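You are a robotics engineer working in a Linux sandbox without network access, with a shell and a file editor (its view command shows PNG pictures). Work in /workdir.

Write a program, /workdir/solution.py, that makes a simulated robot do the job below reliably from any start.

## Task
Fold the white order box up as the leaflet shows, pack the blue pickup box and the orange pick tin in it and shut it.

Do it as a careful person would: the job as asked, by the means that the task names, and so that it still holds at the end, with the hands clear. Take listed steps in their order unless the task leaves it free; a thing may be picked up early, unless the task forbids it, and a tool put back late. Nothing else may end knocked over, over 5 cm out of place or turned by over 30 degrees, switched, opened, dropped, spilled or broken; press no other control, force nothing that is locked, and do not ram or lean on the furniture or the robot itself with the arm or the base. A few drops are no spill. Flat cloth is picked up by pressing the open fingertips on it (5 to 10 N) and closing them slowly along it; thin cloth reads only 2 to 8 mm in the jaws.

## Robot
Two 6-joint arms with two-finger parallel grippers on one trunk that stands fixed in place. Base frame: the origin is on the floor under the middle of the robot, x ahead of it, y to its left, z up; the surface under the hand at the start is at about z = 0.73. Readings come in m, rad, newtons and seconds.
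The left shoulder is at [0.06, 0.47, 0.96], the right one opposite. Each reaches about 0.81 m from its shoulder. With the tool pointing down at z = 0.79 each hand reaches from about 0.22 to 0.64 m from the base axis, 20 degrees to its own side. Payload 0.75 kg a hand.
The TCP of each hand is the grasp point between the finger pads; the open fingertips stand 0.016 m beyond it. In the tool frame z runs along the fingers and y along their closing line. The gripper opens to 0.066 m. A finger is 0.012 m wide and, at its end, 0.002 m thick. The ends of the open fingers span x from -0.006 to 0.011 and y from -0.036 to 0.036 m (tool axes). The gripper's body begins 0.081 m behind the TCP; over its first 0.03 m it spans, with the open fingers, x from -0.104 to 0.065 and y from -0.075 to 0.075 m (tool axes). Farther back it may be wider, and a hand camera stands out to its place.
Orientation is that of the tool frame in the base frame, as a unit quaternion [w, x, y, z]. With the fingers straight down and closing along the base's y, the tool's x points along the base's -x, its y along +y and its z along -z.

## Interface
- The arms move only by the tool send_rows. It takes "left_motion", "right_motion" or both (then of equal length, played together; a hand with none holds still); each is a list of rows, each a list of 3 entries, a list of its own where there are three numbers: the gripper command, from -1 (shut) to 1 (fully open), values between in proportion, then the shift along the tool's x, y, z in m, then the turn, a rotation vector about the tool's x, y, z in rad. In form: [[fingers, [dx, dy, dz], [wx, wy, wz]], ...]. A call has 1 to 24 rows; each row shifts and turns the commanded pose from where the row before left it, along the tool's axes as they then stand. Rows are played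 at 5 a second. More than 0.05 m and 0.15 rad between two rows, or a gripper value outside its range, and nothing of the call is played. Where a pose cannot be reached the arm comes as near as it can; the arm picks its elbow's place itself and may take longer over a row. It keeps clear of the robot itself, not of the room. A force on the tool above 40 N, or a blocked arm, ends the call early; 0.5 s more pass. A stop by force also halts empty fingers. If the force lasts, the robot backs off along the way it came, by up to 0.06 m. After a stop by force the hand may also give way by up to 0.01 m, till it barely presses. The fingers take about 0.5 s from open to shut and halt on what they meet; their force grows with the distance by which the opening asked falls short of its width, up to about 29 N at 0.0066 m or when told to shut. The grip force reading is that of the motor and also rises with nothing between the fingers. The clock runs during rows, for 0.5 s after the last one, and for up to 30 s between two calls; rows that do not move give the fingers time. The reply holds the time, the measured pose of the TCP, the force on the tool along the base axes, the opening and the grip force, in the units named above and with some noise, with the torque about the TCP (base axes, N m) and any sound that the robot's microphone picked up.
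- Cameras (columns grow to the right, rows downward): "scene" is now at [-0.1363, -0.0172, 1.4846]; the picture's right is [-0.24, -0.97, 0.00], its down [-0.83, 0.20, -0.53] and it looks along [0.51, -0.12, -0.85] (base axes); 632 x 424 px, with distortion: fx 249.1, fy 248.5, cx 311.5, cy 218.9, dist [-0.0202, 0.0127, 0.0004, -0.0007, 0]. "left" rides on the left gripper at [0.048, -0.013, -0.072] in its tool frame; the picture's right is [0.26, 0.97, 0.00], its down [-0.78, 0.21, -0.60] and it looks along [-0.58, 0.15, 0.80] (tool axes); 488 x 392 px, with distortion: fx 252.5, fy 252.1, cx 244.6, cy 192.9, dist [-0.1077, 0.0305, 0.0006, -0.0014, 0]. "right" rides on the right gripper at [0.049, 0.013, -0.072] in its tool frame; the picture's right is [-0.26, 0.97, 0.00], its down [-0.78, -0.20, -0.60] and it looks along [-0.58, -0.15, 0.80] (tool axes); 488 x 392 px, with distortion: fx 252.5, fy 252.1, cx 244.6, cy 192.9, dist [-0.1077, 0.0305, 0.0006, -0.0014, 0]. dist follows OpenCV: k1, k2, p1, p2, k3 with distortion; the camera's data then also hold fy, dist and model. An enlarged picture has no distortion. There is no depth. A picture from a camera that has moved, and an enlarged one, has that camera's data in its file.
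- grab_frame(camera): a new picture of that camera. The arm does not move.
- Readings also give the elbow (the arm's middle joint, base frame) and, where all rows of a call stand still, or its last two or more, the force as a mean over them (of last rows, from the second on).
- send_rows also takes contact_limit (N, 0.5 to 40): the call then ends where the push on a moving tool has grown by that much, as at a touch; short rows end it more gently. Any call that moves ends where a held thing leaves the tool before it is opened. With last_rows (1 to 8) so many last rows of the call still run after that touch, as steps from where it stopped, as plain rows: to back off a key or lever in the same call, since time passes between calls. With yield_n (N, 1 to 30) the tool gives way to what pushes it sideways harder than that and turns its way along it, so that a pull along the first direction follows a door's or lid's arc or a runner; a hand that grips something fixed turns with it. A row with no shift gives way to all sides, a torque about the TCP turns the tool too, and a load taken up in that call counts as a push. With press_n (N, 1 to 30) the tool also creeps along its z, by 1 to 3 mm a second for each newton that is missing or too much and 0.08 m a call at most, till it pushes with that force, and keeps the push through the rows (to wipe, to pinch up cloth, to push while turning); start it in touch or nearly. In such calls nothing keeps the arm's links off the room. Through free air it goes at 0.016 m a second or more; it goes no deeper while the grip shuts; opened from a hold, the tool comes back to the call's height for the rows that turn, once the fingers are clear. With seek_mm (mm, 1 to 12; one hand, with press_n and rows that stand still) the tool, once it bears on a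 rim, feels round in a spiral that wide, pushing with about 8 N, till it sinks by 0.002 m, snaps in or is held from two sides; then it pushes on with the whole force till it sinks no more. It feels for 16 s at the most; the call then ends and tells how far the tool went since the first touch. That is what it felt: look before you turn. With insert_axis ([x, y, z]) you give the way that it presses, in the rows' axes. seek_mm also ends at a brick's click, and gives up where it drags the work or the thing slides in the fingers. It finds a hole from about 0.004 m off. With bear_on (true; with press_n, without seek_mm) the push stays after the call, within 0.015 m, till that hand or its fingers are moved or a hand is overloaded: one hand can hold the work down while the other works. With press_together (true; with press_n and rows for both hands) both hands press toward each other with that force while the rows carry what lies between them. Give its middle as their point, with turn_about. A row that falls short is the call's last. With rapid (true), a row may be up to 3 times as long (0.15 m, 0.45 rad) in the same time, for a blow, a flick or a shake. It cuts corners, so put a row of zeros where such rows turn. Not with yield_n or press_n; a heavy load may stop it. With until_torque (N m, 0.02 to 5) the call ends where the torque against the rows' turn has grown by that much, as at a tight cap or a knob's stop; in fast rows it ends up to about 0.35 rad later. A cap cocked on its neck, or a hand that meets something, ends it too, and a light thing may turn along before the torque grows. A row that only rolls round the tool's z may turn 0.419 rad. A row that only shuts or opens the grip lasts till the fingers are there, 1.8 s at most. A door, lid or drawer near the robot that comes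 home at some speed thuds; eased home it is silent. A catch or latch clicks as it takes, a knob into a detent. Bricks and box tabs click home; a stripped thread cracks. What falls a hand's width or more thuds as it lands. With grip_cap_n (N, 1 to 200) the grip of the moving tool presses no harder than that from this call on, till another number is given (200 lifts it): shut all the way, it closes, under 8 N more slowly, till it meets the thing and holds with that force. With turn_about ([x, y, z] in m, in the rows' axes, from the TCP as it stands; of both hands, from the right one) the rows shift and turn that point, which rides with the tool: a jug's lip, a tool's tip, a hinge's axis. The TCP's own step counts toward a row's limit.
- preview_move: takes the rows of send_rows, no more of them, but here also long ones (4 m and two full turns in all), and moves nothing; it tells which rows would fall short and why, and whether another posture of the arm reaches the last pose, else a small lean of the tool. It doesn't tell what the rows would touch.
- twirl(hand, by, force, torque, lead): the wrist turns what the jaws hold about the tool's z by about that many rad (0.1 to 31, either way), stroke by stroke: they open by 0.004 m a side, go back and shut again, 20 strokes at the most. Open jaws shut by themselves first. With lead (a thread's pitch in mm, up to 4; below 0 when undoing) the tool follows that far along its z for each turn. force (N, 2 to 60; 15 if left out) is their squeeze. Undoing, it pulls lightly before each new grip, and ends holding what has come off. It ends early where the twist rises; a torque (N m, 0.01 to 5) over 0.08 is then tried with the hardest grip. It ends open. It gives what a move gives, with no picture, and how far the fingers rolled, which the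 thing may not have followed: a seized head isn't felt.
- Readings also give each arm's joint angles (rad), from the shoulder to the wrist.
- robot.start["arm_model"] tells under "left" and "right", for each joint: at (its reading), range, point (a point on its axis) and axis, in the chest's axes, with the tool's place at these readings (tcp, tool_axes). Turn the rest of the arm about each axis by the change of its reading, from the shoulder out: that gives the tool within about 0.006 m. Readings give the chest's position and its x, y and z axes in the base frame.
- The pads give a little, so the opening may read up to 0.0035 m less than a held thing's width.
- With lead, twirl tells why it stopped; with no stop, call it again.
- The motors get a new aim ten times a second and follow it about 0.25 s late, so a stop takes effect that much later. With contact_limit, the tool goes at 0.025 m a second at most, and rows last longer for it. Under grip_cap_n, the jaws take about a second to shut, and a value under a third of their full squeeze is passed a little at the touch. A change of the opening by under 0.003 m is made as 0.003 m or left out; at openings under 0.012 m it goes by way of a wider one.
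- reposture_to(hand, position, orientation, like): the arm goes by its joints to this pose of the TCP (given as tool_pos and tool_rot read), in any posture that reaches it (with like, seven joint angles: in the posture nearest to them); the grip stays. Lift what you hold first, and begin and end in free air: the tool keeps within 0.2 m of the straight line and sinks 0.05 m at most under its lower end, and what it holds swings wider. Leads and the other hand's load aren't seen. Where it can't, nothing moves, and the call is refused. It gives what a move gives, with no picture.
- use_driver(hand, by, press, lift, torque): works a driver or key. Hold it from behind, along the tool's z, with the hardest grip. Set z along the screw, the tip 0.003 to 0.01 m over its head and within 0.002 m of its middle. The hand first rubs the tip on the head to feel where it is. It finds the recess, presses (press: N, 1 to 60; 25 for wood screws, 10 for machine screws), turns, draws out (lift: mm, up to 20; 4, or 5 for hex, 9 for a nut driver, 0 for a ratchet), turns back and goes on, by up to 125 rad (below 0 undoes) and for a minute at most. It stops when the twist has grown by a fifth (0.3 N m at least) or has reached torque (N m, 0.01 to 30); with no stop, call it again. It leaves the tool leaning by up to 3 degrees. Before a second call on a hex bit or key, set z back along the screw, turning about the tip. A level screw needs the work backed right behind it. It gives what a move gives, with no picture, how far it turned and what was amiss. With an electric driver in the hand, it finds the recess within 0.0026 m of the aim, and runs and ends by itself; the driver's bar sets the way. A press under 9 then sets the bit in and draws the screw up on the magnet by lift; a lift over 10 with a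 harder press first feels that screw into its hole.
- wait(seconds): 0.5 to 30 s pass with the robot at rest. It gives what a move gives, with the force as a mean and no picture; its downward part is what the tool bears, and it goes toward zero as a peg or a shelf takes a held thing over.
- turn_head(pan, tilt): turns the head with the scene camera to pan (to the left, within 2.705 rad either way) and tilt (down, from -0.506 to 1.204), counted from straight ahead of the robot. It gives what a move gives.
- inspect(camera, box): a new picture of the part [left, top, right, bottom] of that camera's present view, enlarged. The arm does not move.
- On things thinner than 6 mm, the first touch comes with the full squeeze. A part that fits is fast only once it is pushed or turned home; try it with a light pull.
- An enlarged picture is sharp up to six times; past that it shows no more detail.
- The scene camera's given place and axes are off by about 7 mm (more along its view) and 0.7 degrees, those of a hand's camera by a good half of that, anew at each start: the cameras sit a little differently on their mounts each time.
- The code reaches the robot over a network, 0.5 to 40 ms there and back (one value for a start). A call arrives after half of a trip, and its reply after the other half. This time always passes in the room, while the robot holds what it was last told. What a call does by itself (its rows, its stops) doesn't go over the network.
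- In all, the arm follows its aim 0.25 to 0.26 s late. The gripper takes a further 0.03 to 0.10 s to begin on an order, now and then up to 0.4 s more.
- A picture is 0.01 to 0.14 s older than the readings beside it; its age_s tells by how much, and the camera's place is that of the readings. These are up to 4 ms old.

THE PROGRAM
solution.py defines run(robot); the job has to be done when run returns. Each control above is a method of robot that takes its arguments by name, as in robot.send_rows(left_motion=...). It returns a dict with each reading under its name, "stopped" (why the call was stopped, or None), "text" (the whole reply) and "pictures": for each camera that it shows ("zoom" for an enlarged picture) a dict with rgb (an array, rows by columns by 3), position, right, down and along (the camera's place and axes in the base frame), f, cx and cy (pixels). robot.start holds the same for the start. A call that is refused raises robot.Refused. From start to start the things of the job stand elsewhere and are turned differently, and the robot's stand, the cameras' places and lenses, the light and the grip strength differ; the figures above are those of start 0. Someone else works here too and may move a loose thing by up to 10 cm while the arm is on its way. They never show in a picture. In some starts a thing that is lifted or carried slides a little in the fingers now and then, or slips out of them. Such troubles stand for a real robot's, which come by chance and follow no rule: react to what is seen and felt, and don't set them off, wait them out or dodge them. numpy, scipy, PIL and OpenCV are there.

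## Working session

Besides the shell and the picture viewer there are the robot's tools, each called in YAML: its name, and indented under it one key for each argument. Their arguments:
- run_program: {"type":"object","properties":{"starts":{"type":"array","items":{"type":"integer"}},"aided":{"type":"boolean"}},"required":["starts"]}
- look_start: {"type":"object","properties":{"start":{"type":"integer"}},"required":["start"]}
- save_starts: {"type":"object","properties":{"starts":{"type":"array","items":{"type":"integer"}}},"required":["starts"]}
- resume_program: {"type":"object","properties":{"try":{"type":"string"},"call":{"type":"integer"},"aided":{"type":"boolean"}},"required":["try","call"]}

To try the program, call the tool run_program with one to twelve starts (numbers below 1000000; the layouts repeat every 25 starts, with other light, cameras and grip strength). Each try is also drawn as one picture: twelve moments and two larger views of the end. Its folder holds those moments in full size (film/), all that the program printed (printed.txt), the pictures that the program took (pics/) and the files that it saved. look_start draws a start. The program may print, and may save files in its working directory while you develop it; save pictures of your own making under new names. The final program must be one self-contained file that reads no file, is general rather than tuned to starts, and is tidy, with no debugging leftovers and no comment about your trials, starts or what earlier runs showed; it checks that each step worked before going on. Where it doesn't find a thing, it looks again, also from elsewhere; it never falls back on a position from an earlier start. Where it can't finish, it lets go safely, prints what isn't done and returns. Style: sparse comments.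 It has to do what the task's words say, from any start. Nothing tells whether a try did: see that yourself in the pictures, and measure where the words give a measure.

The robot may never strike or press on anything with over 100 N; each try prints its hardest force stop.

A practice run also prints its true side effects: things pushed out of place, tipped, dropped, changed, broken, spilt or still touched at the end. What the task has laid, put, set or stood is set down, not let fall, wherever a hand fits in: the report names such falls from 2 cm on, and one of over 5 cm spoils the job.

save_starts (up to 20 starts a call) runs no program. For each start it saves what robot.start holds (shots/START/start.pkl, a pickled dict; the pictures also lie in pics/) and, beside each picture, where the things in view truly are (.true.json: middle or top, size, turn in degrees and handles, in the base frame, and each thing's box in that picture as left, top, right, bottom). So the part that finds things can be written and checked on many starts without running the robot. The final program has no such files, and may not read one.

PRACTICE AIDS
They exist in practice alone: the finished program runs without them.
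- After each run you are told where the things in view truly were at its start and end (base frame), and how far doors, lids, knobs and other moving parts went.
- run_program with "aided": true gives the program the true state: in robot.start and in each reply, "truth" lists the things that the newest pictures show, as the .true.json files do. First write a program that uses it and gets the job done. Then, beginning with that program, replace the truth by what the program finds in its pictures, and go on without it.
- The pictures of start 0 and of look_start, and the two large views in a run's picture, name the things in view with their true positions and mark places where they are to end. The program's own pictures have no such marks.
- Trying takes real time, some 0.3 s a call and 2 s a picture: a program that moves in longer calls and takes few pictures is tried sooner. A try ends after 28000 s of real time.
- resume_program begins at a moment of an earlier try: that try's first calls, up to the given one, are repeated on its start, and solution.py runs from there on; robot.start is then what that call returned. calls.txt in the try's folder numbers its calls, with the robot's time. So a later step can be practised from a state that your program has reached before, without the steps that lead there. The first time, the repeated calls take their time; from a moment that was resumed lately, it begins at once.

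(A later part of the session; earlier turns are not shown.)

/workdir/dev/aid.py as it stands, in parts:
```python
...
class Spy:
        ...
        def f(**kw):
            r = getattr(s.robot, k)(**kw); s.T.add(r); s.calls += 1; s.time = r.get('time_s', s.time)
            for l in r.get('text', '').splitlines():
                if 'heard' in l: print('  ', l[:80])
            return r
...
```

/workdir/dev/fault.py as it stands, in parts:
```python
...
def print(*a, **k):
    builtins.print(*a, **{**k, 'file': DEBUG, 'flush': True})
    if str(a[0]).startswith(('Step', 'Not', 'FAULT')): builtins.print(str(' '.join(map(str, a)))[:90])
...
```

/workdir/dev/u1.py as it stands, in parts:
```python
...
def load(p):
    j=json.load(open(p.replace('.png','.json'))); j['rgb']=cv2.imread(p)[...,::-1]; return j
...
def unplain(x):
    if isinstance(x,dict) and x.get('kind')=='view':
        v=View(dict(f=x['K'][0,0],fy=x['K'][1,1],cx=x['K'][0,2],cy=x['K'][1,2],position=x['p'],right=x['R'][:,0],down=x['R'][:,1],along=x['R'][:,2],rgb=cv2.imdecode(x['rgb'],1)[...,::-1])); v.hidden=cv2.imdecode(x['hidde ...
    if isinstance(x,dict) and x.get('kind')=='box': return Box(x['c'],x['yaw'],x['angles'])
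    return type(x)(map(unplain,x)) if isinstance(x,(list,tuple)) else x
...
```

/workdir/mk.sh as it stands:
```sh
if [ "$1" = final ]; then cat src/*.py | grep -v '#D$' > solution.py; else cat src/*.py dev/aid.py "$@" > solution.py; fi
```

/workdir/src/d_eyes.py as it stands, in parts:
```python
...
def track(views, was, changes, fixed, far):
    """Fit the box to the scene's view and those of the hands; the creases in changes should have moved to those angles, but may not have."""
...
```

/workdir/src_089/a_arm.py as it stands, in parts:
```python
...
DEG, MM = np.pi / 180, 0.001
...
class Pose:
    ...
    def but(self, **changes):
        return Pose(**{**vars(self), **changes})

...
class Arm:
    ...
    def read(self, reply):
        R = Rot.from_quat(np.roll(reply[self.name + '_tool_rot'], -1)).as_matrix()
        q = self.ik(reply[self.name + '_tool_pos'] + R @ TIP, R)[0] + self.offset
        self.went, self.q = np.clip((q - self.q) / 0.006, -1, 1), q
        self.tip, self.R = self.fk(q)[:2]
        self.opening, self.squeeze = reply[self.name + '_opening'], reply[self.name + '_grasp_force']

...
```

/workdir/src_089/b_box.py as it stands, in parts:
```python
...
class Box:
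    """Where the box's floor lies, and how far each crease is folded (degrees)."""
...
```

resume_program:
  try: "088_start60"
  call: 354
  aided: true

```text
start 60: the program ran to its end; ended at 485 s after 92 calls; force stops 0; side effects: none; picture: runs/090_start60/film.png
truly, at the start (base frame, m): white order box middle [0.447, 0.113, 0.731], turned 2.0 degrees; blue pickup box middle [0.499, -0.257, 0.749], turned -179.0 degrees; white order box inside top [0.447, 0.115, 0.733], turned 2.0 degrees; orange pick tin middle [0.501, -0.17, 0.747], turned 173.0 degrees; white order box left side middle [0.33, 0.109, 0.731], turned to 0.0 degrees (shut 90.0, open 0.0); order board middle [0.5, -0.215, 0.734], turned 178.0 degrees; white order box left back ear middle [0.326, 0.23, 0.731], turned to 0.0 degrees (shut 90.0, open 0.0); white order box left front ear middle [0.335, -0.013, 0.731], turned to -0.0 degrees (shut 90.0, open 0.0); white order box inner wall middle [0.453, -0.065, 0.731], turned to 0.0 degrees (shut 90.0, open 0.0); white order box back wall middle [0.443, 0.235, 0.731], turned to -0.0 degrees (shut 90.0, open 0.0); white order box front wall middle [0.451, -0.009, 0.731], turned to -0.0 degrees (shut 90.0, open 0.0); white order box wall top middle [0.452, -0.037, 0.731], turned to -0.0 degrees (shut 90.0, open 0.0); white order box right side middle [0.564, 0.117, 0.731], turned to 0.0 degrees (shut 90.0, open 0.0); white order box left lid wing middle [0.332, 0.351, 0.731], turned to 0.0 degrees (shut 90.0, open 0.0); white order box right back ear middle [0.559, 0.238, 0.731], turned to 0.0 degrees (shut 90.0, open 0.0); white order box right front ear middle [0.568, -0.005, 0.731], turned to -0.0 degrees (shut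 90.0, open 0.0)
truly, at the end (base frame, m): white order box middle [0.416, 0.092, 0.732], turned -8.0 degrees; blue pickup box middle [0.499, -0.257, 0.749], turned -179.0 degrees; white order box inside top [0.416, 0.094, 0.733], turned -8.0 degrees; orange pick tin middle [0.501, -0.17, 0.747], turned 173.0 degrees; white order box left lid wing middle [0.342, 0.345, 0.732], turned to 1.3 degrees (shut 90.0, open 0.0); white order box lid flap middle [0.462, 0.439, 0.732], turned to 0.1 degrees (shut 90.0, open 0.0); order board middle [0.5, -0.215, 0.734], turned 178.0 degrees; white order box lid middle [0.447, 0.328, 0.731], turned to 0.0 degrees (shut 90.0, open 0.0); white order box wall top middle [0.404, -0.001, 0.782], turned to 82.5 degrees (shut 90.0, open 0.0); white order box left front ear middle [0.341, 0.008, 0.757], turned to 89.6 degrees (shut 90.0, open 0.0); white order box front wall middle [0.403, -0.004, 0.757], turned to 89.5 degrees (shut 90.0, open 0.0); white order box left back ear middle [0.365, 0.193, 0.757], turned to 89.8 degrees (shut 90.0, open 0.0); white order box inner wall middle [0.404, 0.003, 0.758], turned to 96.6 degrees (shut 90.0, open 0.0); white order box right lid wing middle [0.554, 0.317, 0.732], turned to 1.3 degrees (shut 90.0, open 0.0); white order box back wall middle [0.432, 0.213, 0.732], turned to -0.0 degrees (shut 90.0, open 0.0); white order box right back ear middle [0.492, 0.175, 0.757], turned to 90.7 degrees (shut 90.0, open 0.0)
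truly, parts that move: white order box left side turns from 90 (shut) to 0 (open) degrees: 0 at the start, 0 to 137.9 on the way, 88.9 at the end; white order box left back ear turns from 90 (shut) to 0 (open) degrees: 0 at the start, -5.9 to 167.9 on the way, 89.8 at the end; white order box left front ear turns from 90 (shut) to 0 (open) degrees: -0 at the start, -5.9 to 163.5 on the way, 89.6 at the end; white order box inner wall turns from 90 (shut) to 0 (open) degrees: 0 at the start, 0 to 110.3 on the way, 96.6 at the end; white order box back wall turns from 90 (shut) to 0 (open) degrees: -0 at the start, -2.8 to 10 on the way, -0 at the end; white order box front wall turns from 90 (shut) to 0 (open) degrees: -0 at the start, -0 to 90.5 on the way, 89.5 at the end; white order box wall top turns from 90 (shut) to 0 (open) degrees: -0 at the start, -0.1 to 97.3 on the way, 82.5 at the end; white order box right side turns from 90 (shut) to 0 (open) degrees: 0 at the start, 0 to 134.9 on the way, 88.8 at the end
 tipped LS92 FW40 w3/0;
[377] 403 101 -7 LS91 FW15; over FW90 WT56 IW14 w3/57; down FW89 WT97 IW57 LFE90 RFE90 w4/34; vice FW90 WT70 IW110 w4/9;   heard: click, click
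 press 2 WT80 [91.0, -1.0, 37.0] w0/9; loose WT83 w0/15;
[443] 413 95 -7 ;  at 443 ['begin:1606']
Not done: back wall, wings, flap, packing, shutting (stop)
```

```bash
cd /workdir; cat v/tr3.py | cut -c1-250
```

```text
exec(open('dev/u1.py').read())
from multiprocessing import Pool
cv2.setNumThreads(1)
def one(d):
    L=pickle.load(open(d+'/log.pkl','rb')); L=[e for e in L if e[0]=='look' and e[1][3] and len(e[1][3])<12 and len(e[1][0])==3]; out=[]
    for k in (1,3,len(L)-6):
        _,(views,was,names,fixed,call),truth,fresh,T=unplain(L[k])
        good=track(views,was,names,fixed,0)[0]
        guess=Box(good.c[:2]+(np.array([0.05,0.06]) if good.yaw<-0.8 else [-0.05,-0.04]),good.yaw+(75 if good.yaw<-0.8 else -75)*DEG,was.angles); box=guess; log=[]; t0=time.time()
        def seek(b,t=0,far=False):
            box,sh=track(views,Box(b.c,b.yaw+t*DEG,was.angles),names,fixed,far); q=(sh[0]+np.mean(sh))/2; log.append(round(float(q),2)); return q,box
        best=seek(guess)
        for t in (0,80,-80):
            if best[0]<0.58: best=max(best,seek(seek(guess,t,True)[1]),key=lambda f:f[0])
        box=best[1]
        out.append((d[5:],call,log,np.r_[(box.c-good.c)[:2]*1000,(box.yaw-good.yaw)/DEG].round().tolist(),round(time.time()-t0)))
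    return out
with Pool(2) as p:
    for r in sum(p.map(one,sorted(glob.glob('runs/087_start5[349]')),1),[]): print(*r)
```

```bash
cd /workdir; cat > v/tr3.py <<'E'
exec(open('dev/u1.py').read())
from multiprocessing import Pool
cv2.setNumThreads(1)
def one(a):
    d,ks=a; L=pickle.load(open(d+'/log.pkl','rb')); out=[]
    if '089' not in d: L=[e for e in L if e[0]=='look' and e[1][3] and len(e[1][3])<12 and len(e[1][0])==3]
    for k in ks:
        _,(views,was,changes,fixed,call),truth,fresh,T=unplain(L[k])
        good=track(views,was,changes,fixed,0)[0]
        start=Box(good.c[:2]+(np.array([0.04,0.03]) if good.yaw<-0.8 else [-0.05,-0.04]),good.yaw+(84 if good.yaw<-0.8 else -75)*DEG,was.angles); log=[]; t0=time.time()
        def seek(b,t=0,far=False):
            guess=Box(b.c,b.yaw+t*DEG,was.angles); box,sh=track(views,guess,changes,fixed,far)
            strays=[abs(box.angles[n]-np.median([b.angles[n] for b in (box,guess,guess.but(changes))])) for n in ('back wall','lid')]
            pen=0.004*sum(max(0,s-15) for s in strays); q=(sh[0]+np.mean(sh))/2-pen; log.append('%.2f(%.2f)'%(q,pen)); return q,box
        best=seek(start)
        for t in (0,80,-80):
            if best[0]<(0.5 if t else 0.58): best=max(best,seek(seek(start,t,True)[1]),key=lambda f:f[0])
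        box=best[1]
        out.append((d[5:],call,*log,np.r_[(box.c-good.c)[:2]*1000,(box.yaw-good.yaw)/DEG].round().tolist(),round(time.time()-t0)))
    return out
with Pool(2) as p:
    for r in sum(p.map(one,[('runs/089_start104',(20,37,38))]+[(d,(1,3,-6)) for d in sorted(glob.glob('runs/087_start5[349]'))],1),[]): print(*r)
E
(python v/tr3.py > v/tr3.out 2>&1 &)
```

```text
(no output)
```

resume_program:
  try: "088_start67"
  call: 317
  aided: true

```text
start 67: the program ran to its end; ended at 445 s after 90 calls; force stops 0; side effects: none; picture: runs/091_start67/film.png
truly, at the start (base frame, m): white order box middle [0.387, 0.028, 0.731], turned 10.0 degrees; blue pickup box middle [0.445, -0.284, 0.749], turned 40.0 degrees; white order box inside top [0.387, 0.03, 0.733], turned 10.0 degrees; orange pick tin middle [0.498, -0.353, 0.747], turned 32.0 degrees; white order box left side middle [0.272, 0.008, 0.731], turned to 0.0 degrees (shut 90.0, open 0.0); white order box back wall middle [0.367, 0.148, 0.731], turned to -0.0 degrees (shut 90.0, open 0.0); white order box front wall middle [0.408, -0.092, 0.731], turned to -0.0 degrees (shut 90.0, open 0.0); white order box left back ear middle [0.252, 0.128, 0.731], turned to 0.0 degrees (shut 90.0, open 0.0); white order box right side middle [0.502, 0.048, 0.731], turned to 0.0 degrees (shut 90.0, open 0.0); white order box left front ear middle [0.293, -0.112, 0.731], turned to -0.0 degrees (shut 90.0, open 0.0); white order box wall top middle [0.412, -0.12, 0.731], turned to -0.0 degrees (shut 90.0, open 0.0); order board middle [0.471, -0.317, 0.734], turned 37.0 degrees; white order box right back ear middle [0.481, 0.167, 0.731], turned to 0.0 degrees (shut 90.0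, open 0.0); white order box inner wall middle [0.417, -0.147, 0.731], turned to 0.0 degrees (shut 90.0, open 0.0); white order box right front ear middle [0.523, -0.073, 0.731], turned to -0.0 degrees (shut 90.0, open 0.0); white order box lid middle [0.347, 0.263, 0.731], turned to 0.0 degrees (shut 90.0, open 0.0)
truly, at the end (base frame, m): white order box middle [0.409, 0.098, 0.731], turned -6.0 degrees; blue pickup box middle [0.445, -0.284, 0.749], turned 40.0 degrees; white order box inside top [0.41, 0.1, 0.733], turned -6.0 degrees; orange pick tin middle [0.498, -0.353, 0.747], turned 32.0 degrees; white order box left lid wing middle [0.331, 0.35, 0.732], turned to 1.3 degrees (shut 90.0, open 0.0); white order box lid flap middle [0.449, 0.446, 0.732], turned to 0.1 degrees (shut 90.0, open 0.0); order board middle [0.471, -0.317, 0.734], turned 37.0 degrees; white order box lid middle [0.436, 0.335, 0.731], turned to -0.0 degrees (shut 90.0, open 0.0); white order box wall top middle [0.399, 0.005, 0.782], turned to 83.4 degrees (shut 90.0, open 0.0); white order box left back ear middle [0.356, 0.198, 0.757], turned to 90.1 degrees (shut 90.0, open 0.0); white order box left front ear middle [0.337, 0.012, 0.757], turned to 89.6 degrees (shut 90.0, open 0.0); white order box front wall middle [0.399, 0.002, 0.757], turned to 89.5 degrees (shut 90.0, open 0.0); white order box right lid wing middle [0.543, 0.326, 0.732], turned to 1.4 degrees (shut 90.0, open 0.0); white order box inner wall middle [0.399, 0.009, 0.758], turned to 95.7 degrees (shut 90.0, open 0.0); white order box back wall middle [0.423, 0.219, 0.731], turned to -0.0 degrees (shut 90.0, open 0.0); white order box right back ear middle [0.484, 0.185, 0.757], turned to 86.9 degrees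 (shut 90.0, open 0.0)
truly, parts that move: white order box left side turns from 90 (shut) to 0 (open) degrees: 0 at the start, -0.1 to 133.7 on the way, 88.9 at the end; white order box back wall turns from 90 (shut) to 0 (open) degrees: -0 at the start, -2.9 to 10.6 on the way, -0 at the end; white order box front wall turns from 90 (shut) to 0 (open) degrees: -0 at the start, -0 to 90.5 on the way, 89.5 at the end; white order box left back ear turns from 90 (shut) to 0 (open) degrees: 0 at the start, 0 to 168.7 on the way, 90.1 at the end; white order box right side turns from 90 (shut) to 0 (open) degrees: 0 at the start, 0 to 135.6 on the way, 88.9 at the end; white order box left front ear turns from 90 (shut) to 0 (open) degrees: -0 at the start, -1.4 to 167 on the way, 89.6 at the end; white order box wall top turns from 90 (shut) to 0 (open) degrees: -0 at the start, -0.1 to 95.1 on the way, 83.4 at the end; white order box right back ear turns from 90 (shut) to 0 (open) degrees: 0 at the start, -1.9 to 166.4 on the way, 86.9 at the end
 tipped LS92 FW40 w3/0;
[342] 397 101 -6 LS91 FW15; over FW90 WT60 IW13 w3/57; down FW89 WT95 IW60 LFE90 RFE90 w3/34; vice FW90 WT70 IW110 w3/9;   heard: click, click
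 press 2 WT81 [90.0, 3.0, 44.0] w0/9; loose WT82 w0/14;
[404] 403 101 -6 ;  at 404 ['begin:1606']
Not done: back wall, wings, flap, packing, shutting (stop)
```

resume_program:
  try: "087_start21"
  call: 367
  aided: true

```text
start 21: the program ran to its end; ended at 496 s after 90 calls; force stops 0; side effects: none; picture: runs/092_start21/film.png
truly, at the start (base frame, m): white order box middle [0.407, 0.057, 0.731], turned 9.0 degrees; blue pickup box middle [0.437, -0.261, 0.749], turned 71.0 degrees; white order box inside top [0.407, 0.058, 0.733], turned 9.0 degrees; orange pick tin middle [0.517, -0.294, 0.747], turned 63.0 degrees; order board middle [0.476, -0.277, 0.734], turned 68.0 degrees; white order box left side middle [0.292, 0.038, 0.731], turned to 0.0 degrees (shut 90.0, open 0.0); white order box inner wall middle [0.436, -0.119, 0.731], turned to -0.0 degrees (shut 90.0, open 0.0); white order box left front ear middle [0.312, -0.083, 0.731], turned to -0.0 degrees (shut 90.0, open 0.0); white order box front wall middle [0.427, -0.064, 0.731], turned to -0.0 degrees (shut 90.0, open 0.0); white order box wall top middle [0.431, -0.092, 0.731], turned to -0.0 degrees (shut 90.0, open 0.0); white order box left back ear middle [0.273, 0.158, 0.731], turned to 0.0 degrees (shut 90.0, open 0.0); white order box back wall middle [0.388, 0.177, 0.731], turned to -0.0 degrees (shut 90.0, open 0.0); white order box right side middle [0.522, 0.075, 0.731], turned to 0.0 degrees (shut 90.0, open 0.0); white order box right front ear middle [0.542, -0.046, 0.731], turned to -0.0 degrees (shut 90.0, open 0.0); white order box right back ear middle [0.503, 0.195, 0.731], turned to 0.0 degrees (shut 90.0, open 0.0); white order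 box lid middle [0.369, 0.292, 0.731], turned to -0.0 degrees (shut 90.0, open 0.0)
truly, at the end (base frame, m): white order box middle [0.408, 0.1, 0.732], turned -6.0 degrees; blue pickup box middle [0.437, -0.261, 0.749], turned 71.0 degrees; white order box inside top [0.408, 0.101, 0.733], turned -6.0 degrees; orange pick tin middle [0.517, -0.294, 0.747], turned 63.0 degrees; white order box left lid wing middle [0.328, 0.352, 0.732], turned to 1.3 degrees (shut 90.0, open 0.0); white order box lid flap middle [0.446, 0.448, 0.732], turned to 0.2 degrees (shut 90.0, open 0.0); order board middle [0.476, -0.277, 0.734], turned 68.0 degrees; white order box lid middle [0.434, 0.337, 0.731], turned to 0.0 degrees (shut 90.0, open 0.0); white order box wall top middle [0.398, 0.007, 0.782], turned to 82.8 degrees (shut 90.0, open 0.0); white order box left back ear middle [0.354, 0.199, 0.757], turned to 91.5 degrees (shut 90.0, open 0.0); white order box left front ear middle [0.335, 0.014, 0.757], turned to 89.6 degrees (shut 90.0, open 0.0); white order box front wall middle [0.397, 0.004, 0.757], turned to 89.5 degrees (shut 90.0, open 0.0); white order box right lid wing middle [0.54, 0.328, 0.732], turned to 1.3 degrees (shut 90.0, open 0.0); white order box back wall middle [0.421, 0.221, 0.732], turned to -0.0 degrees (shut 90.0, open 0.0); white order box inner wall middle [0.398, 0.011, 0.758], turned to 96.3 degrees (shut 90.0, open 0.0); white order box right back ear middle [0.482, 0.187, 0.757], turned to 87.6 degrees (shut 90.0, open 0.0)
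truly, parts that move: white order box left side turns from 90 (shut) to 0 (open) degrees: 0 at the start, 0 to 138.9 on the way, 88.9 at the end; white order box inner wall turns from 90 (shut) to 0 (open) degrees: -0 at the start, -0 to 110.6 on the way, 96.3 at the end; white order box left front ear turns from 90 (shut) to 0 (open) degrees: -0 at the start, -8.8 to 167.2 on the way, 89.6 at the end; white order box front wall turns from 90 (shut) to 0 (open) degrees: -0 at the start, -0 to 90.5 on the way, 89.5 at the end; white order box wall top turns from 90 (shut) to 0 (open) degrees: -0 at the start, -0.1 to 96.7 on the way, 82.8 at the end; white order box left back ear turns from 90 (shut) to 0 (open) degrees: 0 at the start, -8.8 to 169.6 on the way, 91.5 at the end; white order box back wall turns from 90 (shut) to 0 (open) degrees: -0 at the start, -2.8 to 10.1 on the way, -0 at the end; white order box right side turns from 90 (shut) to 0 (open) degrees: 0 at the start, 0 to 135.2 on the way, 88.9 at the end
 tipped LS92 FW40 w3/0;
[392] 398 103 -7 LS91 FW15; over FW90 WT56 IW14 w3/57; down FW89 WT97 IW55 LFE90 RFE90 w4/33; vice FW90 WT70 IW111 w3/9;   heard: click, click
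 press 2 WT80 [91.0, 3.0, 35.0] w0/9; loose WT83 w0/14;
[454] 404 100 -7 ;  at 454 ['begin:1606']
Not done: back wall, wings, flap, packing, shutting (stop)
```

```bash
cd /workdir; cat v/tr3.out
```

```text
089_start104 504 0.26(0.17) 0.25(0.17) 0.14(0.16) 0.14(0.00) 0.15(0.00) 0.57(0.00) 0.57(0.00) [0.0, 0.0, 0.0] 71
089_start104 747 0.19(0.19) 0.20(0.18) 0.21(0.20) 0.05(0.37) 0.31(0.13) 0.59(0.00) 0.59(0.00) [0.0, -0.0, -0.0] 152
089_start104 864 0.28(0.20) 0.23(0.18) 0.32(0.16) 0.03(0.41) 0.24(0.15) 0.58(0.00) 0.58(0.00) [0.0, -0.0, 0.0] 75
087_start53 511 0.21(0.16) 0.13(0.00) 0.05(0.08) 0.08(0.09) 0.23(0.00) 0.72(0.00) 0.73(0.00) [0.0, -0.0, 0.0] 52
087_start53 776 0.23(0.17) -0.14(0.24) 0.11(0.00) 0.13(0.29) 0.14(0.28) 0.69(0.00) 0.69(0.00) [-0.0, 0.0, -0.0] 137
087_start53 859 0.32(0.05) 0.09(0.02) 0.05(0.05) 0.34(0.01) 0.73(0.00) [-0.0, 0.0, 0.0] 57
087_start54 468 0.26(0.17) 0.25(0.17) 0.25(0.15) 0.08(0.09) 0.10(0.06) 0.73(0.00) 0.73(0.00) [-0.0, -0.0, 0.0] 59
087_start54 582 0.22(0.19) -0.14(0.22) -0.03(0.12) 0.14(0.31) 0.13(0.32) 0.63(0.00) 0.63(0.00) [-0.0, -0.0, 0.0] 64
087_start54 796 0.27(0.04) 0.05(0.04) 0.77(0.00) [0.0, 0.0, 0.0] 33
087_start59 468 0.27(0.14) 0.25(0.14) 0.25(0.14) 0.04(0.17) 0.33(0.11) 0.76(0.00) 0.76(0.00) [-0.0, 0.0, -0.0] 55
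087_start59 576 0.23(0.15) -0.05(0.22) 0.25(0.17) 0.16(0.01) 0.34(0.00) 0.71(0.00) 0.71(0.00) [0.0, -0.0, -0.0] 123
087_start59 792 0.29(0.12) 0.11(0.00) 0.70(0.00) [-0.0, 0.0, 0.0] 37
```

```bash
cd /workdir
cat > v/pp.py <<'E'
import cv2,numpy as np,glob,sys
d=sys.argv[1]
f=[x for x in sorted(glob.glob(f'runs/{d}/pics/*.png'),key=lambda x:int(x.split('/')[-1].split('_')[0])) if '/000_' not in x]
C=[(int(l.split()[0]),float(l.split()[1])) for l in open(f'runs/{d}/calls.txt') if l.split()[-1] in ('grab_frame','inspect')]
if len(sys.argv)==2: print(' '.join(f"{c}{x.split('_')[-1][0]}" for (c,t),x in zip(C,f) if c>400)); sys.exit()
g=[x for x,(k,t) in zip(f,C) if str(k) in sys.argv[2].split(',')]
ims=[cv2.resize((255*(cv2.imread(x)/255.)**0.7).astype(np.uint8),(420,310)) for x in g]
while len(ims)%3: ims.append(ims[0]*0)
cv2.imwrite('v/m.png',np.vstack([np.hstack(ims[i:i+3]) for i in range(0,len(ims),3)]))
E
python v/pp.py 089_start107; echo; python v/pp.py 089_start101; echo; python v/pp.py 089_start109
```

```text
435l 436r 437z 486l 487r 488z 577l 578r 579z 704l 705r 706z 785l 786r 787z 788r 789z 790l 791r 792z 795r 798r 799z 818r 819z 820l 821r 822z 823r 824z 825l 826r 827z 830r 833r 834z 837r 838z 846r 847z 848l 849r 850z 853r 856r 857z 878r 879z 880l 881r 882z 911l 912r 913z

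426l 427r 428z 479l 480r 481z 566l 567r 568z 569z 570z 571z 572z 573z 574z 683l 684r 685z 686z 687z 688z 689z 690z 691z 710l 711r 712z 713z 714z 715z 716z 717z 718z 825l 826r 827z 828z 829z 830z 831z 832z 833z 852l 853r 854z 855z 856z 857z 858z 859z 860z 977l 978r 979z 1058l 1059r 1060z 1061r 1062z 1063l 1064r 1065z 1068r 1071r 1072z 1091r 1092z 1093l 1094r 1095z 1096r 1097z 1098l 1099r 1100z 1103r 1106r 1107z 1126r 1127z 1128l 1129r 1130z 1159l 1160r 1161z

428l 429r 430z 479l 480r 481z 482z 483z 484z 485z 486z 487z 568l 569r 570z 571z 572z 573z 574z 575z 576z 741l 742r 743z 762l 763r 764z 845l 846r 847z 848r 849z 850l 851r 852z 855r 858r 859z 880r 881z 882l 883r 884z 885r 886z 887l 888r 889z 892r 895r 896z 915r 916z 917l 918r 919z 948l 949r 950z
```

```bash
cd /workdir; python v/pp.py 089_start107 824,830,833,834,837,847; cp v/m.png v/a.png; python v/pp.py 089_start101 566,567,568,683,684,685; python -c "
import cv2,numpy as np; cv2.imwrite('v/m.png',np.vstack([cv2.imread('v/a.png'),cv2.imread('v/m.png')]))"; (python replay.py 089_start101 > v/r101.out 2>&1 &) ; (python replay.py 089_start109 > v/r109.out 2>&1 &)
```

```text
(no output)
```

View /workdir/v/m.png

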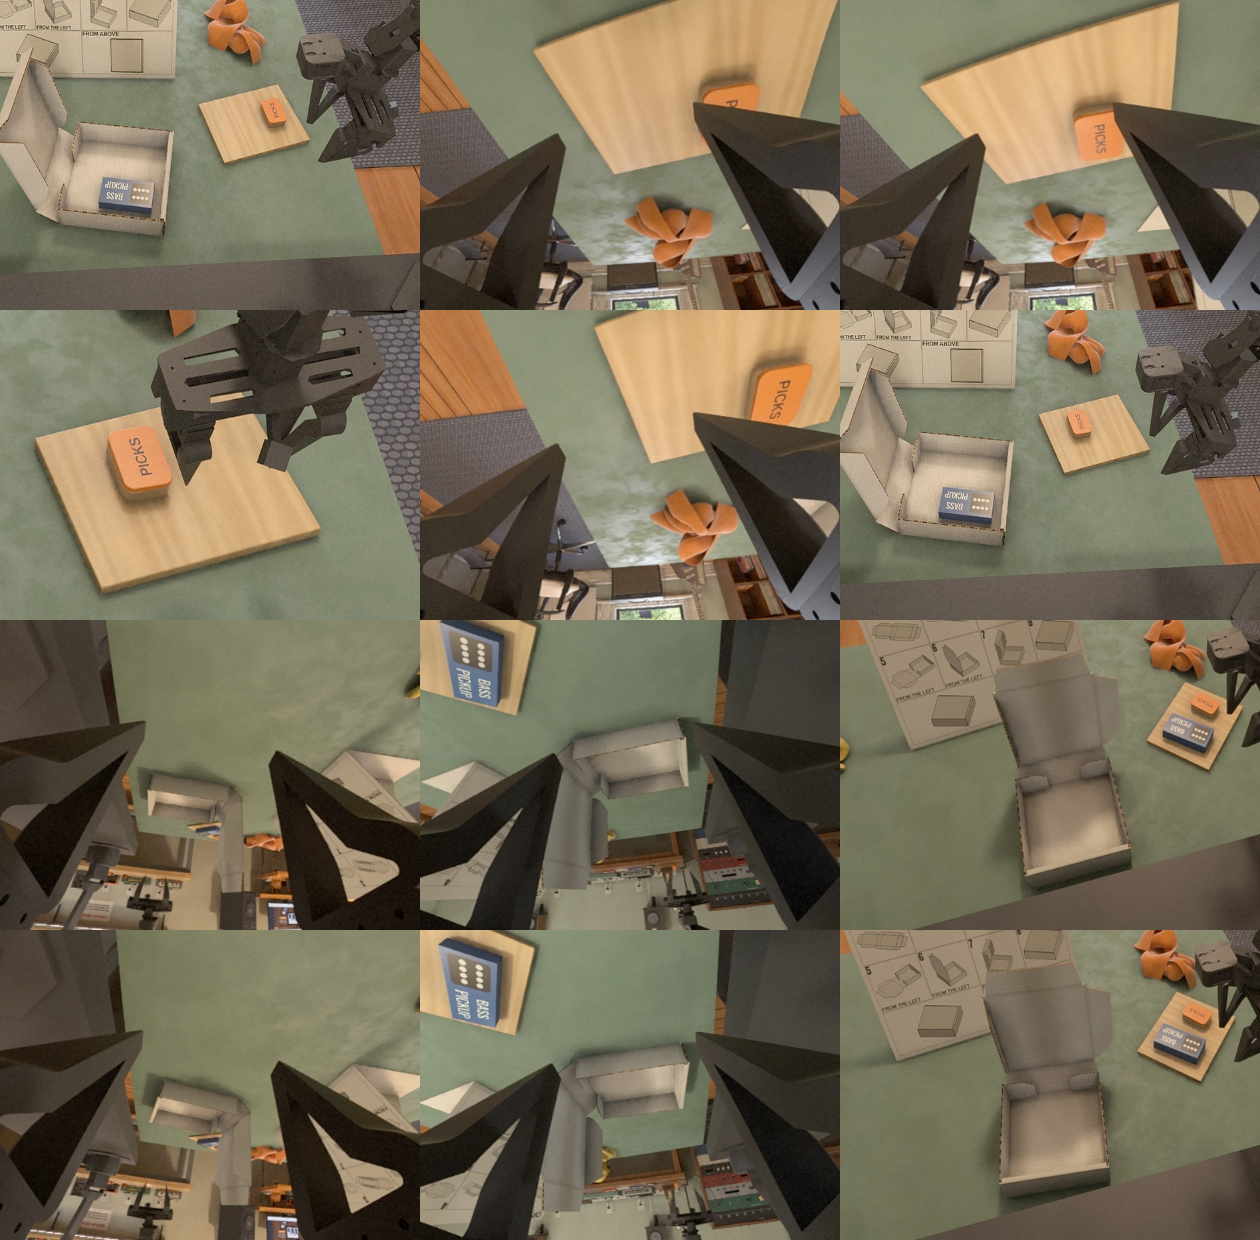

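```bash
cd /workdir; for i in $(seq 56); do pgrep -f replay.py >/dev/null || break; sleep 10; done; grep -v " far " v/r101.out | tail -n +15 | cut -c1-110; echo; grep -v " far " v/r109.out | tail -n +15 | cut -c1-110
```

```text
> ear [314] #14 399 109 -2 LBE90 [0.87 0.94 0.84]
> ear [333] #15 399 109 -2 RFE91 [0.89 0.93 0.82]
> ear [352] #16 399 109 -2 LFE88 [0.91 0.94 0.91]
> roll [373] #17 401 101 -7 FW15 LS90 [0.9]
[428] #18 412 97 -8 [0.8  0.88 0.8 ]
> raise_lid [481] #19 337 11 -87 BW41 L46 RLW12 [0.57 0.67 0.71]
> fold_wing [568] #20 340 10 -89 BW41 L48 LLW90 RLW12 [0.49 0.64 0.65]
[570] #22 340 10 -89 BW41 L48 LLW90 RLW12 [0.47 0.63 0.65]
[572] #24 332 12 0 BW95 L68 LF96 LLW84 RLW48 [0.5  0.44 0.35]
[574] #26 332 10 -179 BW94 L66 LF97 LLW66 RLW108 [0.45 0.49 0.38]
> fold_wing [685] #27 345 21 -96 BW40 L49 LLW101 RLW24 [0.52 0.58 0.66]
[687] #29 345 21 -96 BW41 L48 LLW100 RLW24 [0.53 0.59 0.67]
[689] #31 337 23 -6 BW96 L69 LF101 LLW120 RLW78 [0.5  0.42 0.36]
[691] #33 337 21 -186 BW89 L71 LF108 LLW114 RLW79 [0.33 0.6  0.37]
> drag [712] #34 332 11 -90 BW40 L48 LLW90 RLW6 [0.46 0.62 0.69]
[714] #36 332 11 -90 BW40 L48 LLW90 RLW6 [0.47 0.62 0.68]
[716] #38 325 13 -1 BW95 L68 LF98 LLW120 RLW54 [0.55 0.45 0.34]
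[718] #40 324 11 -180 BW93 L68 LF98 LLW120 RLW108 [0.44 0.5  0.34]
> fold_wing [827] #41 344 25 -98 BW40 L49 LLW100 RLW11 [0.55 0.55 0.65]
[829] #43 344 25 -98 BW40 L49 LLW100 RLW11 [0.57 0.55 0.65]
> drag (skipped 4)[854] #44 331 11 -90 BW40 L47 LLW90 RLW6 [0.51 0.6  0.63]
[856] #46 331 11 -90 BW40 L47 LLW90 [0.51 0.6  0.63]
[858] #48 323 13 -0 BW95 L68 LF97 LLW120 RLW102 [0.54 0.46 0.31]
[860] #50 323 11 -180 BW93 L66 LF97 LLW114 RLW30 [0.44 0.5  0.35]
> fold_wing [979] #51 337 16 -88 BW44 L45 LLW106 RLW102 [0.61 0.69 0.63]
> fold_and_carry [1060] #52 381 34 -9 BW35 L48 LF52 LLW107 RLW107 [0.65 0.65 0.59]
[1065] #53 381 35 -9 BW36 L47 LF52 LLW107 RLW107 [0.68 0.65 0.57]
> pack Step broken off: the blue pickup box slipped from the fingers
[1095] #54 382 36 -9 BW36 L47 LF52 LLW107 RLW106 [0.66 0.64 0.53]
> pack (skipped 2)(skipped 1)Step broken off: the blue pickup box is not where it was seen
[1130] #55 382 37 -9 BW36 L47 LF52 LLW107 RLW106 [0.68 0.65 0.55]
> pack (skipped 1)out of pictures 150 151

> ear [314] #14 398 111 -2 LBE89 [0.91 0.95 0.73]
> ear [333] #15 398 111 -2 RFE91 [0.9  0.92 0.77]
> ear [352] #16 398 110 -2 LFE87 [0.93 0.92 0.86]
> roll [373] #17 394 100 -7 FW14 LS89 [0.92]
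[430] #18 401 96 -7 [0.89 0.82 0.8 ]
> raise_lid [481] #19 334 14 -89 BW41 L41 RLW6 [0.51 0.6  0.57]
[483] #21 334 14 -89 BW40 L42 RLW6 [0.51 0.6  0.57]
[485] #23 355 17 1 BW96 L67 LF97 LLW47 RLW108 [0.38 0.29 0.22]
[487] #25 327 14 -179 BW94 L68 LF96 LLW60 [0.4  0.48 0.35]
> fold_wing [570] #26 337 11 -91 BW40 L44 LLW100 RLW6 [0.53 0.5  0.55]
[572] #28 337 10 -91 BW41 L43 LLW100 RLW6 [0.54 0.49 0.56]
[574] #30 346 -18 32 BW15 L66 LLW0 [0.07 0.15 0.12]
[576] #32 329 10 -181 BW91 L4 LF79 LLW0 [0.37 0.41 0.56]
> fold_wing [743] #33 342 18 -90 BW41 L44 LLW106 RLW101 [0.62 0.57 0.53]
> drag [764] #34 331 10 -89 BW41 L43 LLW106 RLW101 [0.66 0.58 0.51]
> fold_and_carry [847] #35 372 37 -8 BW38 L44 LF52 LLW107 RLW109 [0.68 0.61 0.57]
[852] #36 372 37 -8 BW38 L44 LF52 LLW108 RLW109 [0.69 0.62 0.58]
> pack Step broken off: the blue pickup box slipped from the fingers
[884] #37 372 37 -8 BW37 L44 LF51 LLW108 RLW109 [0.68 0.6  0.57]
> pack (skipped 2)Step broken off: the blue pickup box slipped from the fingers
(skipped 1)[919] #38 372 37 -8 BW37 L44 LF52 LLW109 RLW109 [0.66 0.62 0.58]
> pack (skipped 1)out of pictures 123 124
```

```bash
cd /workdir; for f in runs/088_start*/debug.txt runs/087_start*/printed.txt runs/086_start*/printed.txt; do grep " taken .* RLW" $f | head -2 | grep "taken BW[0-9]* L[0-9]* RLW" | head -1 | sed "s/^\[[0-9]*\]//; s/;\[[^;]*\] taken/; taken/; s/ rolled.*//; s/(left the tool)[^;]*;//g; s/^/$(echo $f | cut -d/ -f2 | sed 's/08//; s/start//')/" | cut -c1-210; done
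```

```text
8_56 329 11 -90 BW41 L50 LLW103; taken BW44 L54 RLW0 w64/2;  in [2, 0] [-1, 1] w10/2; pinched LLW172 w6/2;
8_57 336 9 -90 BW40 L43 LLW105 !LLW98+7; taken BW46 L52 RLW2 w64/2; in [0, -2] [-1, -1] w7/2; pinched LLW172 w6/2;
8_60 334 16 -90 BW45 L50 LLW106 !LLW98+7; taken BW43 L55 RLW-0 w64/2;  in [0, -1] [-2, -2] w9/2; pinched LLW169 w9/2;
8_63 327 8 -90 BW38 L35 !LF-8+10; taken BW44 L53 RLW2 w64/2; in [1, -2] [-2, -1] w9/2; pinched LLW121 w0/2; in [1, -3] [-2, 0] w9/2; pinched LLW117 w0/2;Step broken off: a wing was not pinched flat
8_67 323 11 -90 BW42 L47 LLW103; taken BW45 L52 RLW0 w64/2; in [0, 0] [0, -2] w10/2; pinched LLW172 w6/2;
8_69 336 11 -90 BW42 L53 LLW93 !LLW101-8; taken BW43 L56 RLW0 w64/2; in [1, -1] [-3, -3] w10/2; pinched LLW172 w8/2;
8_76 338 12 -90 BW41 L49 LLW102 !LLW97+5; taken BW44 L54 RLW0 w64/2; in [2, -2] [-5, -3] w9/2; pinched LLW172 w7/2;
8_86 329 11 -91 BW42 L53 LLW92 !LLW96-5; taken BW42 L56 RLW0 w64/2;   in [1, 1] [-2, 3] w11/2; pinched LLW172 w6/2;
8_90 332 9 -91 BW42 L47; taken BW44 L53 RLW0 w64/2; in [1, 0] [-2, -4] w7/2; pinched LLW172 w7/2;
8_97 332 9 -90 BW41 L48; taken BW46 L51 RLW0 w64/2; in [1, -2] [-3, -1] w8/2; pinched LLW172 w7/2;
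7_21 336 17 -89 BW44 L51 LLW108 !LLW100+8; taken BW42 L56 RLW-0 w64/2; in [0, -2] [-4, -2] w9/2; pinched LLW172 w6/2;
7_23 331 7 -90 BW41 L49 LLW103; taken BW45 L53 RLW-0 w64/2; in [0, 3] [-2, -2] w7/2; pinched LLW172 w6/2;
7_51 336 7 -92 BW41 L47 LLW99; taken BW44 L54 RLW0 w64/2;  in [1, -2] [-3, -1] w12/2; pinched LLW172 w6/2;
7_52 333 8 -91 BW43 L46 LLW101; taken BW46 L51 RLW0 w64/2; in [2, -2] [-3, -3] w8/2; pinched LLW172 w7/2;
7_53 333 3 -91 BW41 L43 LLW92 !LLW99-7; taken BW45 L53 RLW0 w64/2;  in [2, 1] [0, -1] w8/2; pinched LLW172 w7/2;
7_54 333 7 -91 BW41 L41; taken BW43 L55 RLW0 w64/2;  in [3, -1] [-1, -1] w7/2; pinched LLW172 w7/2;
7_59 333 6 -91 BW42 L51 LLW102; taken BW43 L55 RLW-0 w64/2; in [0, 0] [-1, -2] w10/2; pinched LLW172 w6/2;
7_61 335 8 -91 BW41 L51 LLW100; taken BW44 L54 RLW0 w64/2; in [0, -1] [-4, -2] w14/2; pinched LLW172 w7/2;
7_64 335 12 -88 BW43 L52 LLW94 !LLW99-6; taken BW43 L55 RLW-0 w64/2; in [1, 0] [-2, -3] w6/2; pinched LLW172 w6/2;
7_65 334 4 -91 BW41 L41 LLW101; taken BW50 L48 RLW0 w64/2; in [1, 0] [0, -1] w7/2; pinched LLW172 w6/2;
7_70 339 11 -89 BW41 L51 LLW102; taken BW43 L55 RLW-0 w64/2; in [1, -1] [-2, -3] w7/2; pinched LLW172 w6/2;
7_72 330 6 -90 BW42 L42 LLW104 !LLW100+5; taken BW46 L52 RLW-0 w64/2; in [2, -2] [-3, -5] w7/2; pinched LLW172 w7/2;
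6_0 333 1 -90 BW45 L47 LLW105 !LLW100+6; taken BW44 L54 RLW0 w64/2; in [1, 1] [-1, -1] w8/2; pinched LLW170 w8/2;
6_12 337 14 -90 BW44 L44 LLW97; taken BW45 L53 RLW1 w64/2; in [2, -3] [-4, -2] w7/2; pinched LLW172 w7/2;
6_16 331 10 -91 BW43 L50 LLW99; taken BW44 L54 RLW0 w64/2; in [2, -2] [-3, -2] w10/2; pinched LLW172 w7/2;
6_18 338 8 -90 BW42 L47 LLW103; taken BW45 L53 RLW1 w64/2; in [3, -3] [-4, -4] w13/2; pinched LLW172 w7/2;
6_19 334 12 -91 BW42 L41 LLW102; taken BW47 L50 RLW-0 w64/2; in [0, 0] [-2, -2] w12/2; pinched LLW172 w7/2;
6_21 333 7 -92 BW41 L43 LLW106 !LLW99+7; taken BW42 L55 RLW0 w64/2;  in [0, 0] [-1, 0] w7/2; pinched LLW172 w7/2;
6_23 338 14 -89 BW42 L50 LLW104 !LLW96+7; taken BW44 L54 RLW0 w64/2; in [-1, 0] [-3, -1] w9/2; pinched LLW172 w6/2;
6_24 335 7 -91 BW41 L49 LLW100; taken BW44 L53 RLW0 w64/2; in [1, 0] [-2, -2] w10/2; pinched LLW172 w6/2;
6_5 336 8 -88 BW45 L47 LLW106 !LLW98+8; taken BW44 L54 RLW-0 w64/2; in [0, 0] [-2, -1] w8/2; pinched LLW169 w8/2;
6_8 338 11 -90 BW42 L50 LLW103; taken BW43 L54 RLW0 w64/2; in [1, 0] [-2, -2] w7/2; pinched LLW172 w6/2;
```

```bash
cd /workdir; echo "STOP = 'make_flap'" > v/extra.py; sh mk.sh v/extra.py; python -m py_compile solution.py
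```

```text
(no output)
```

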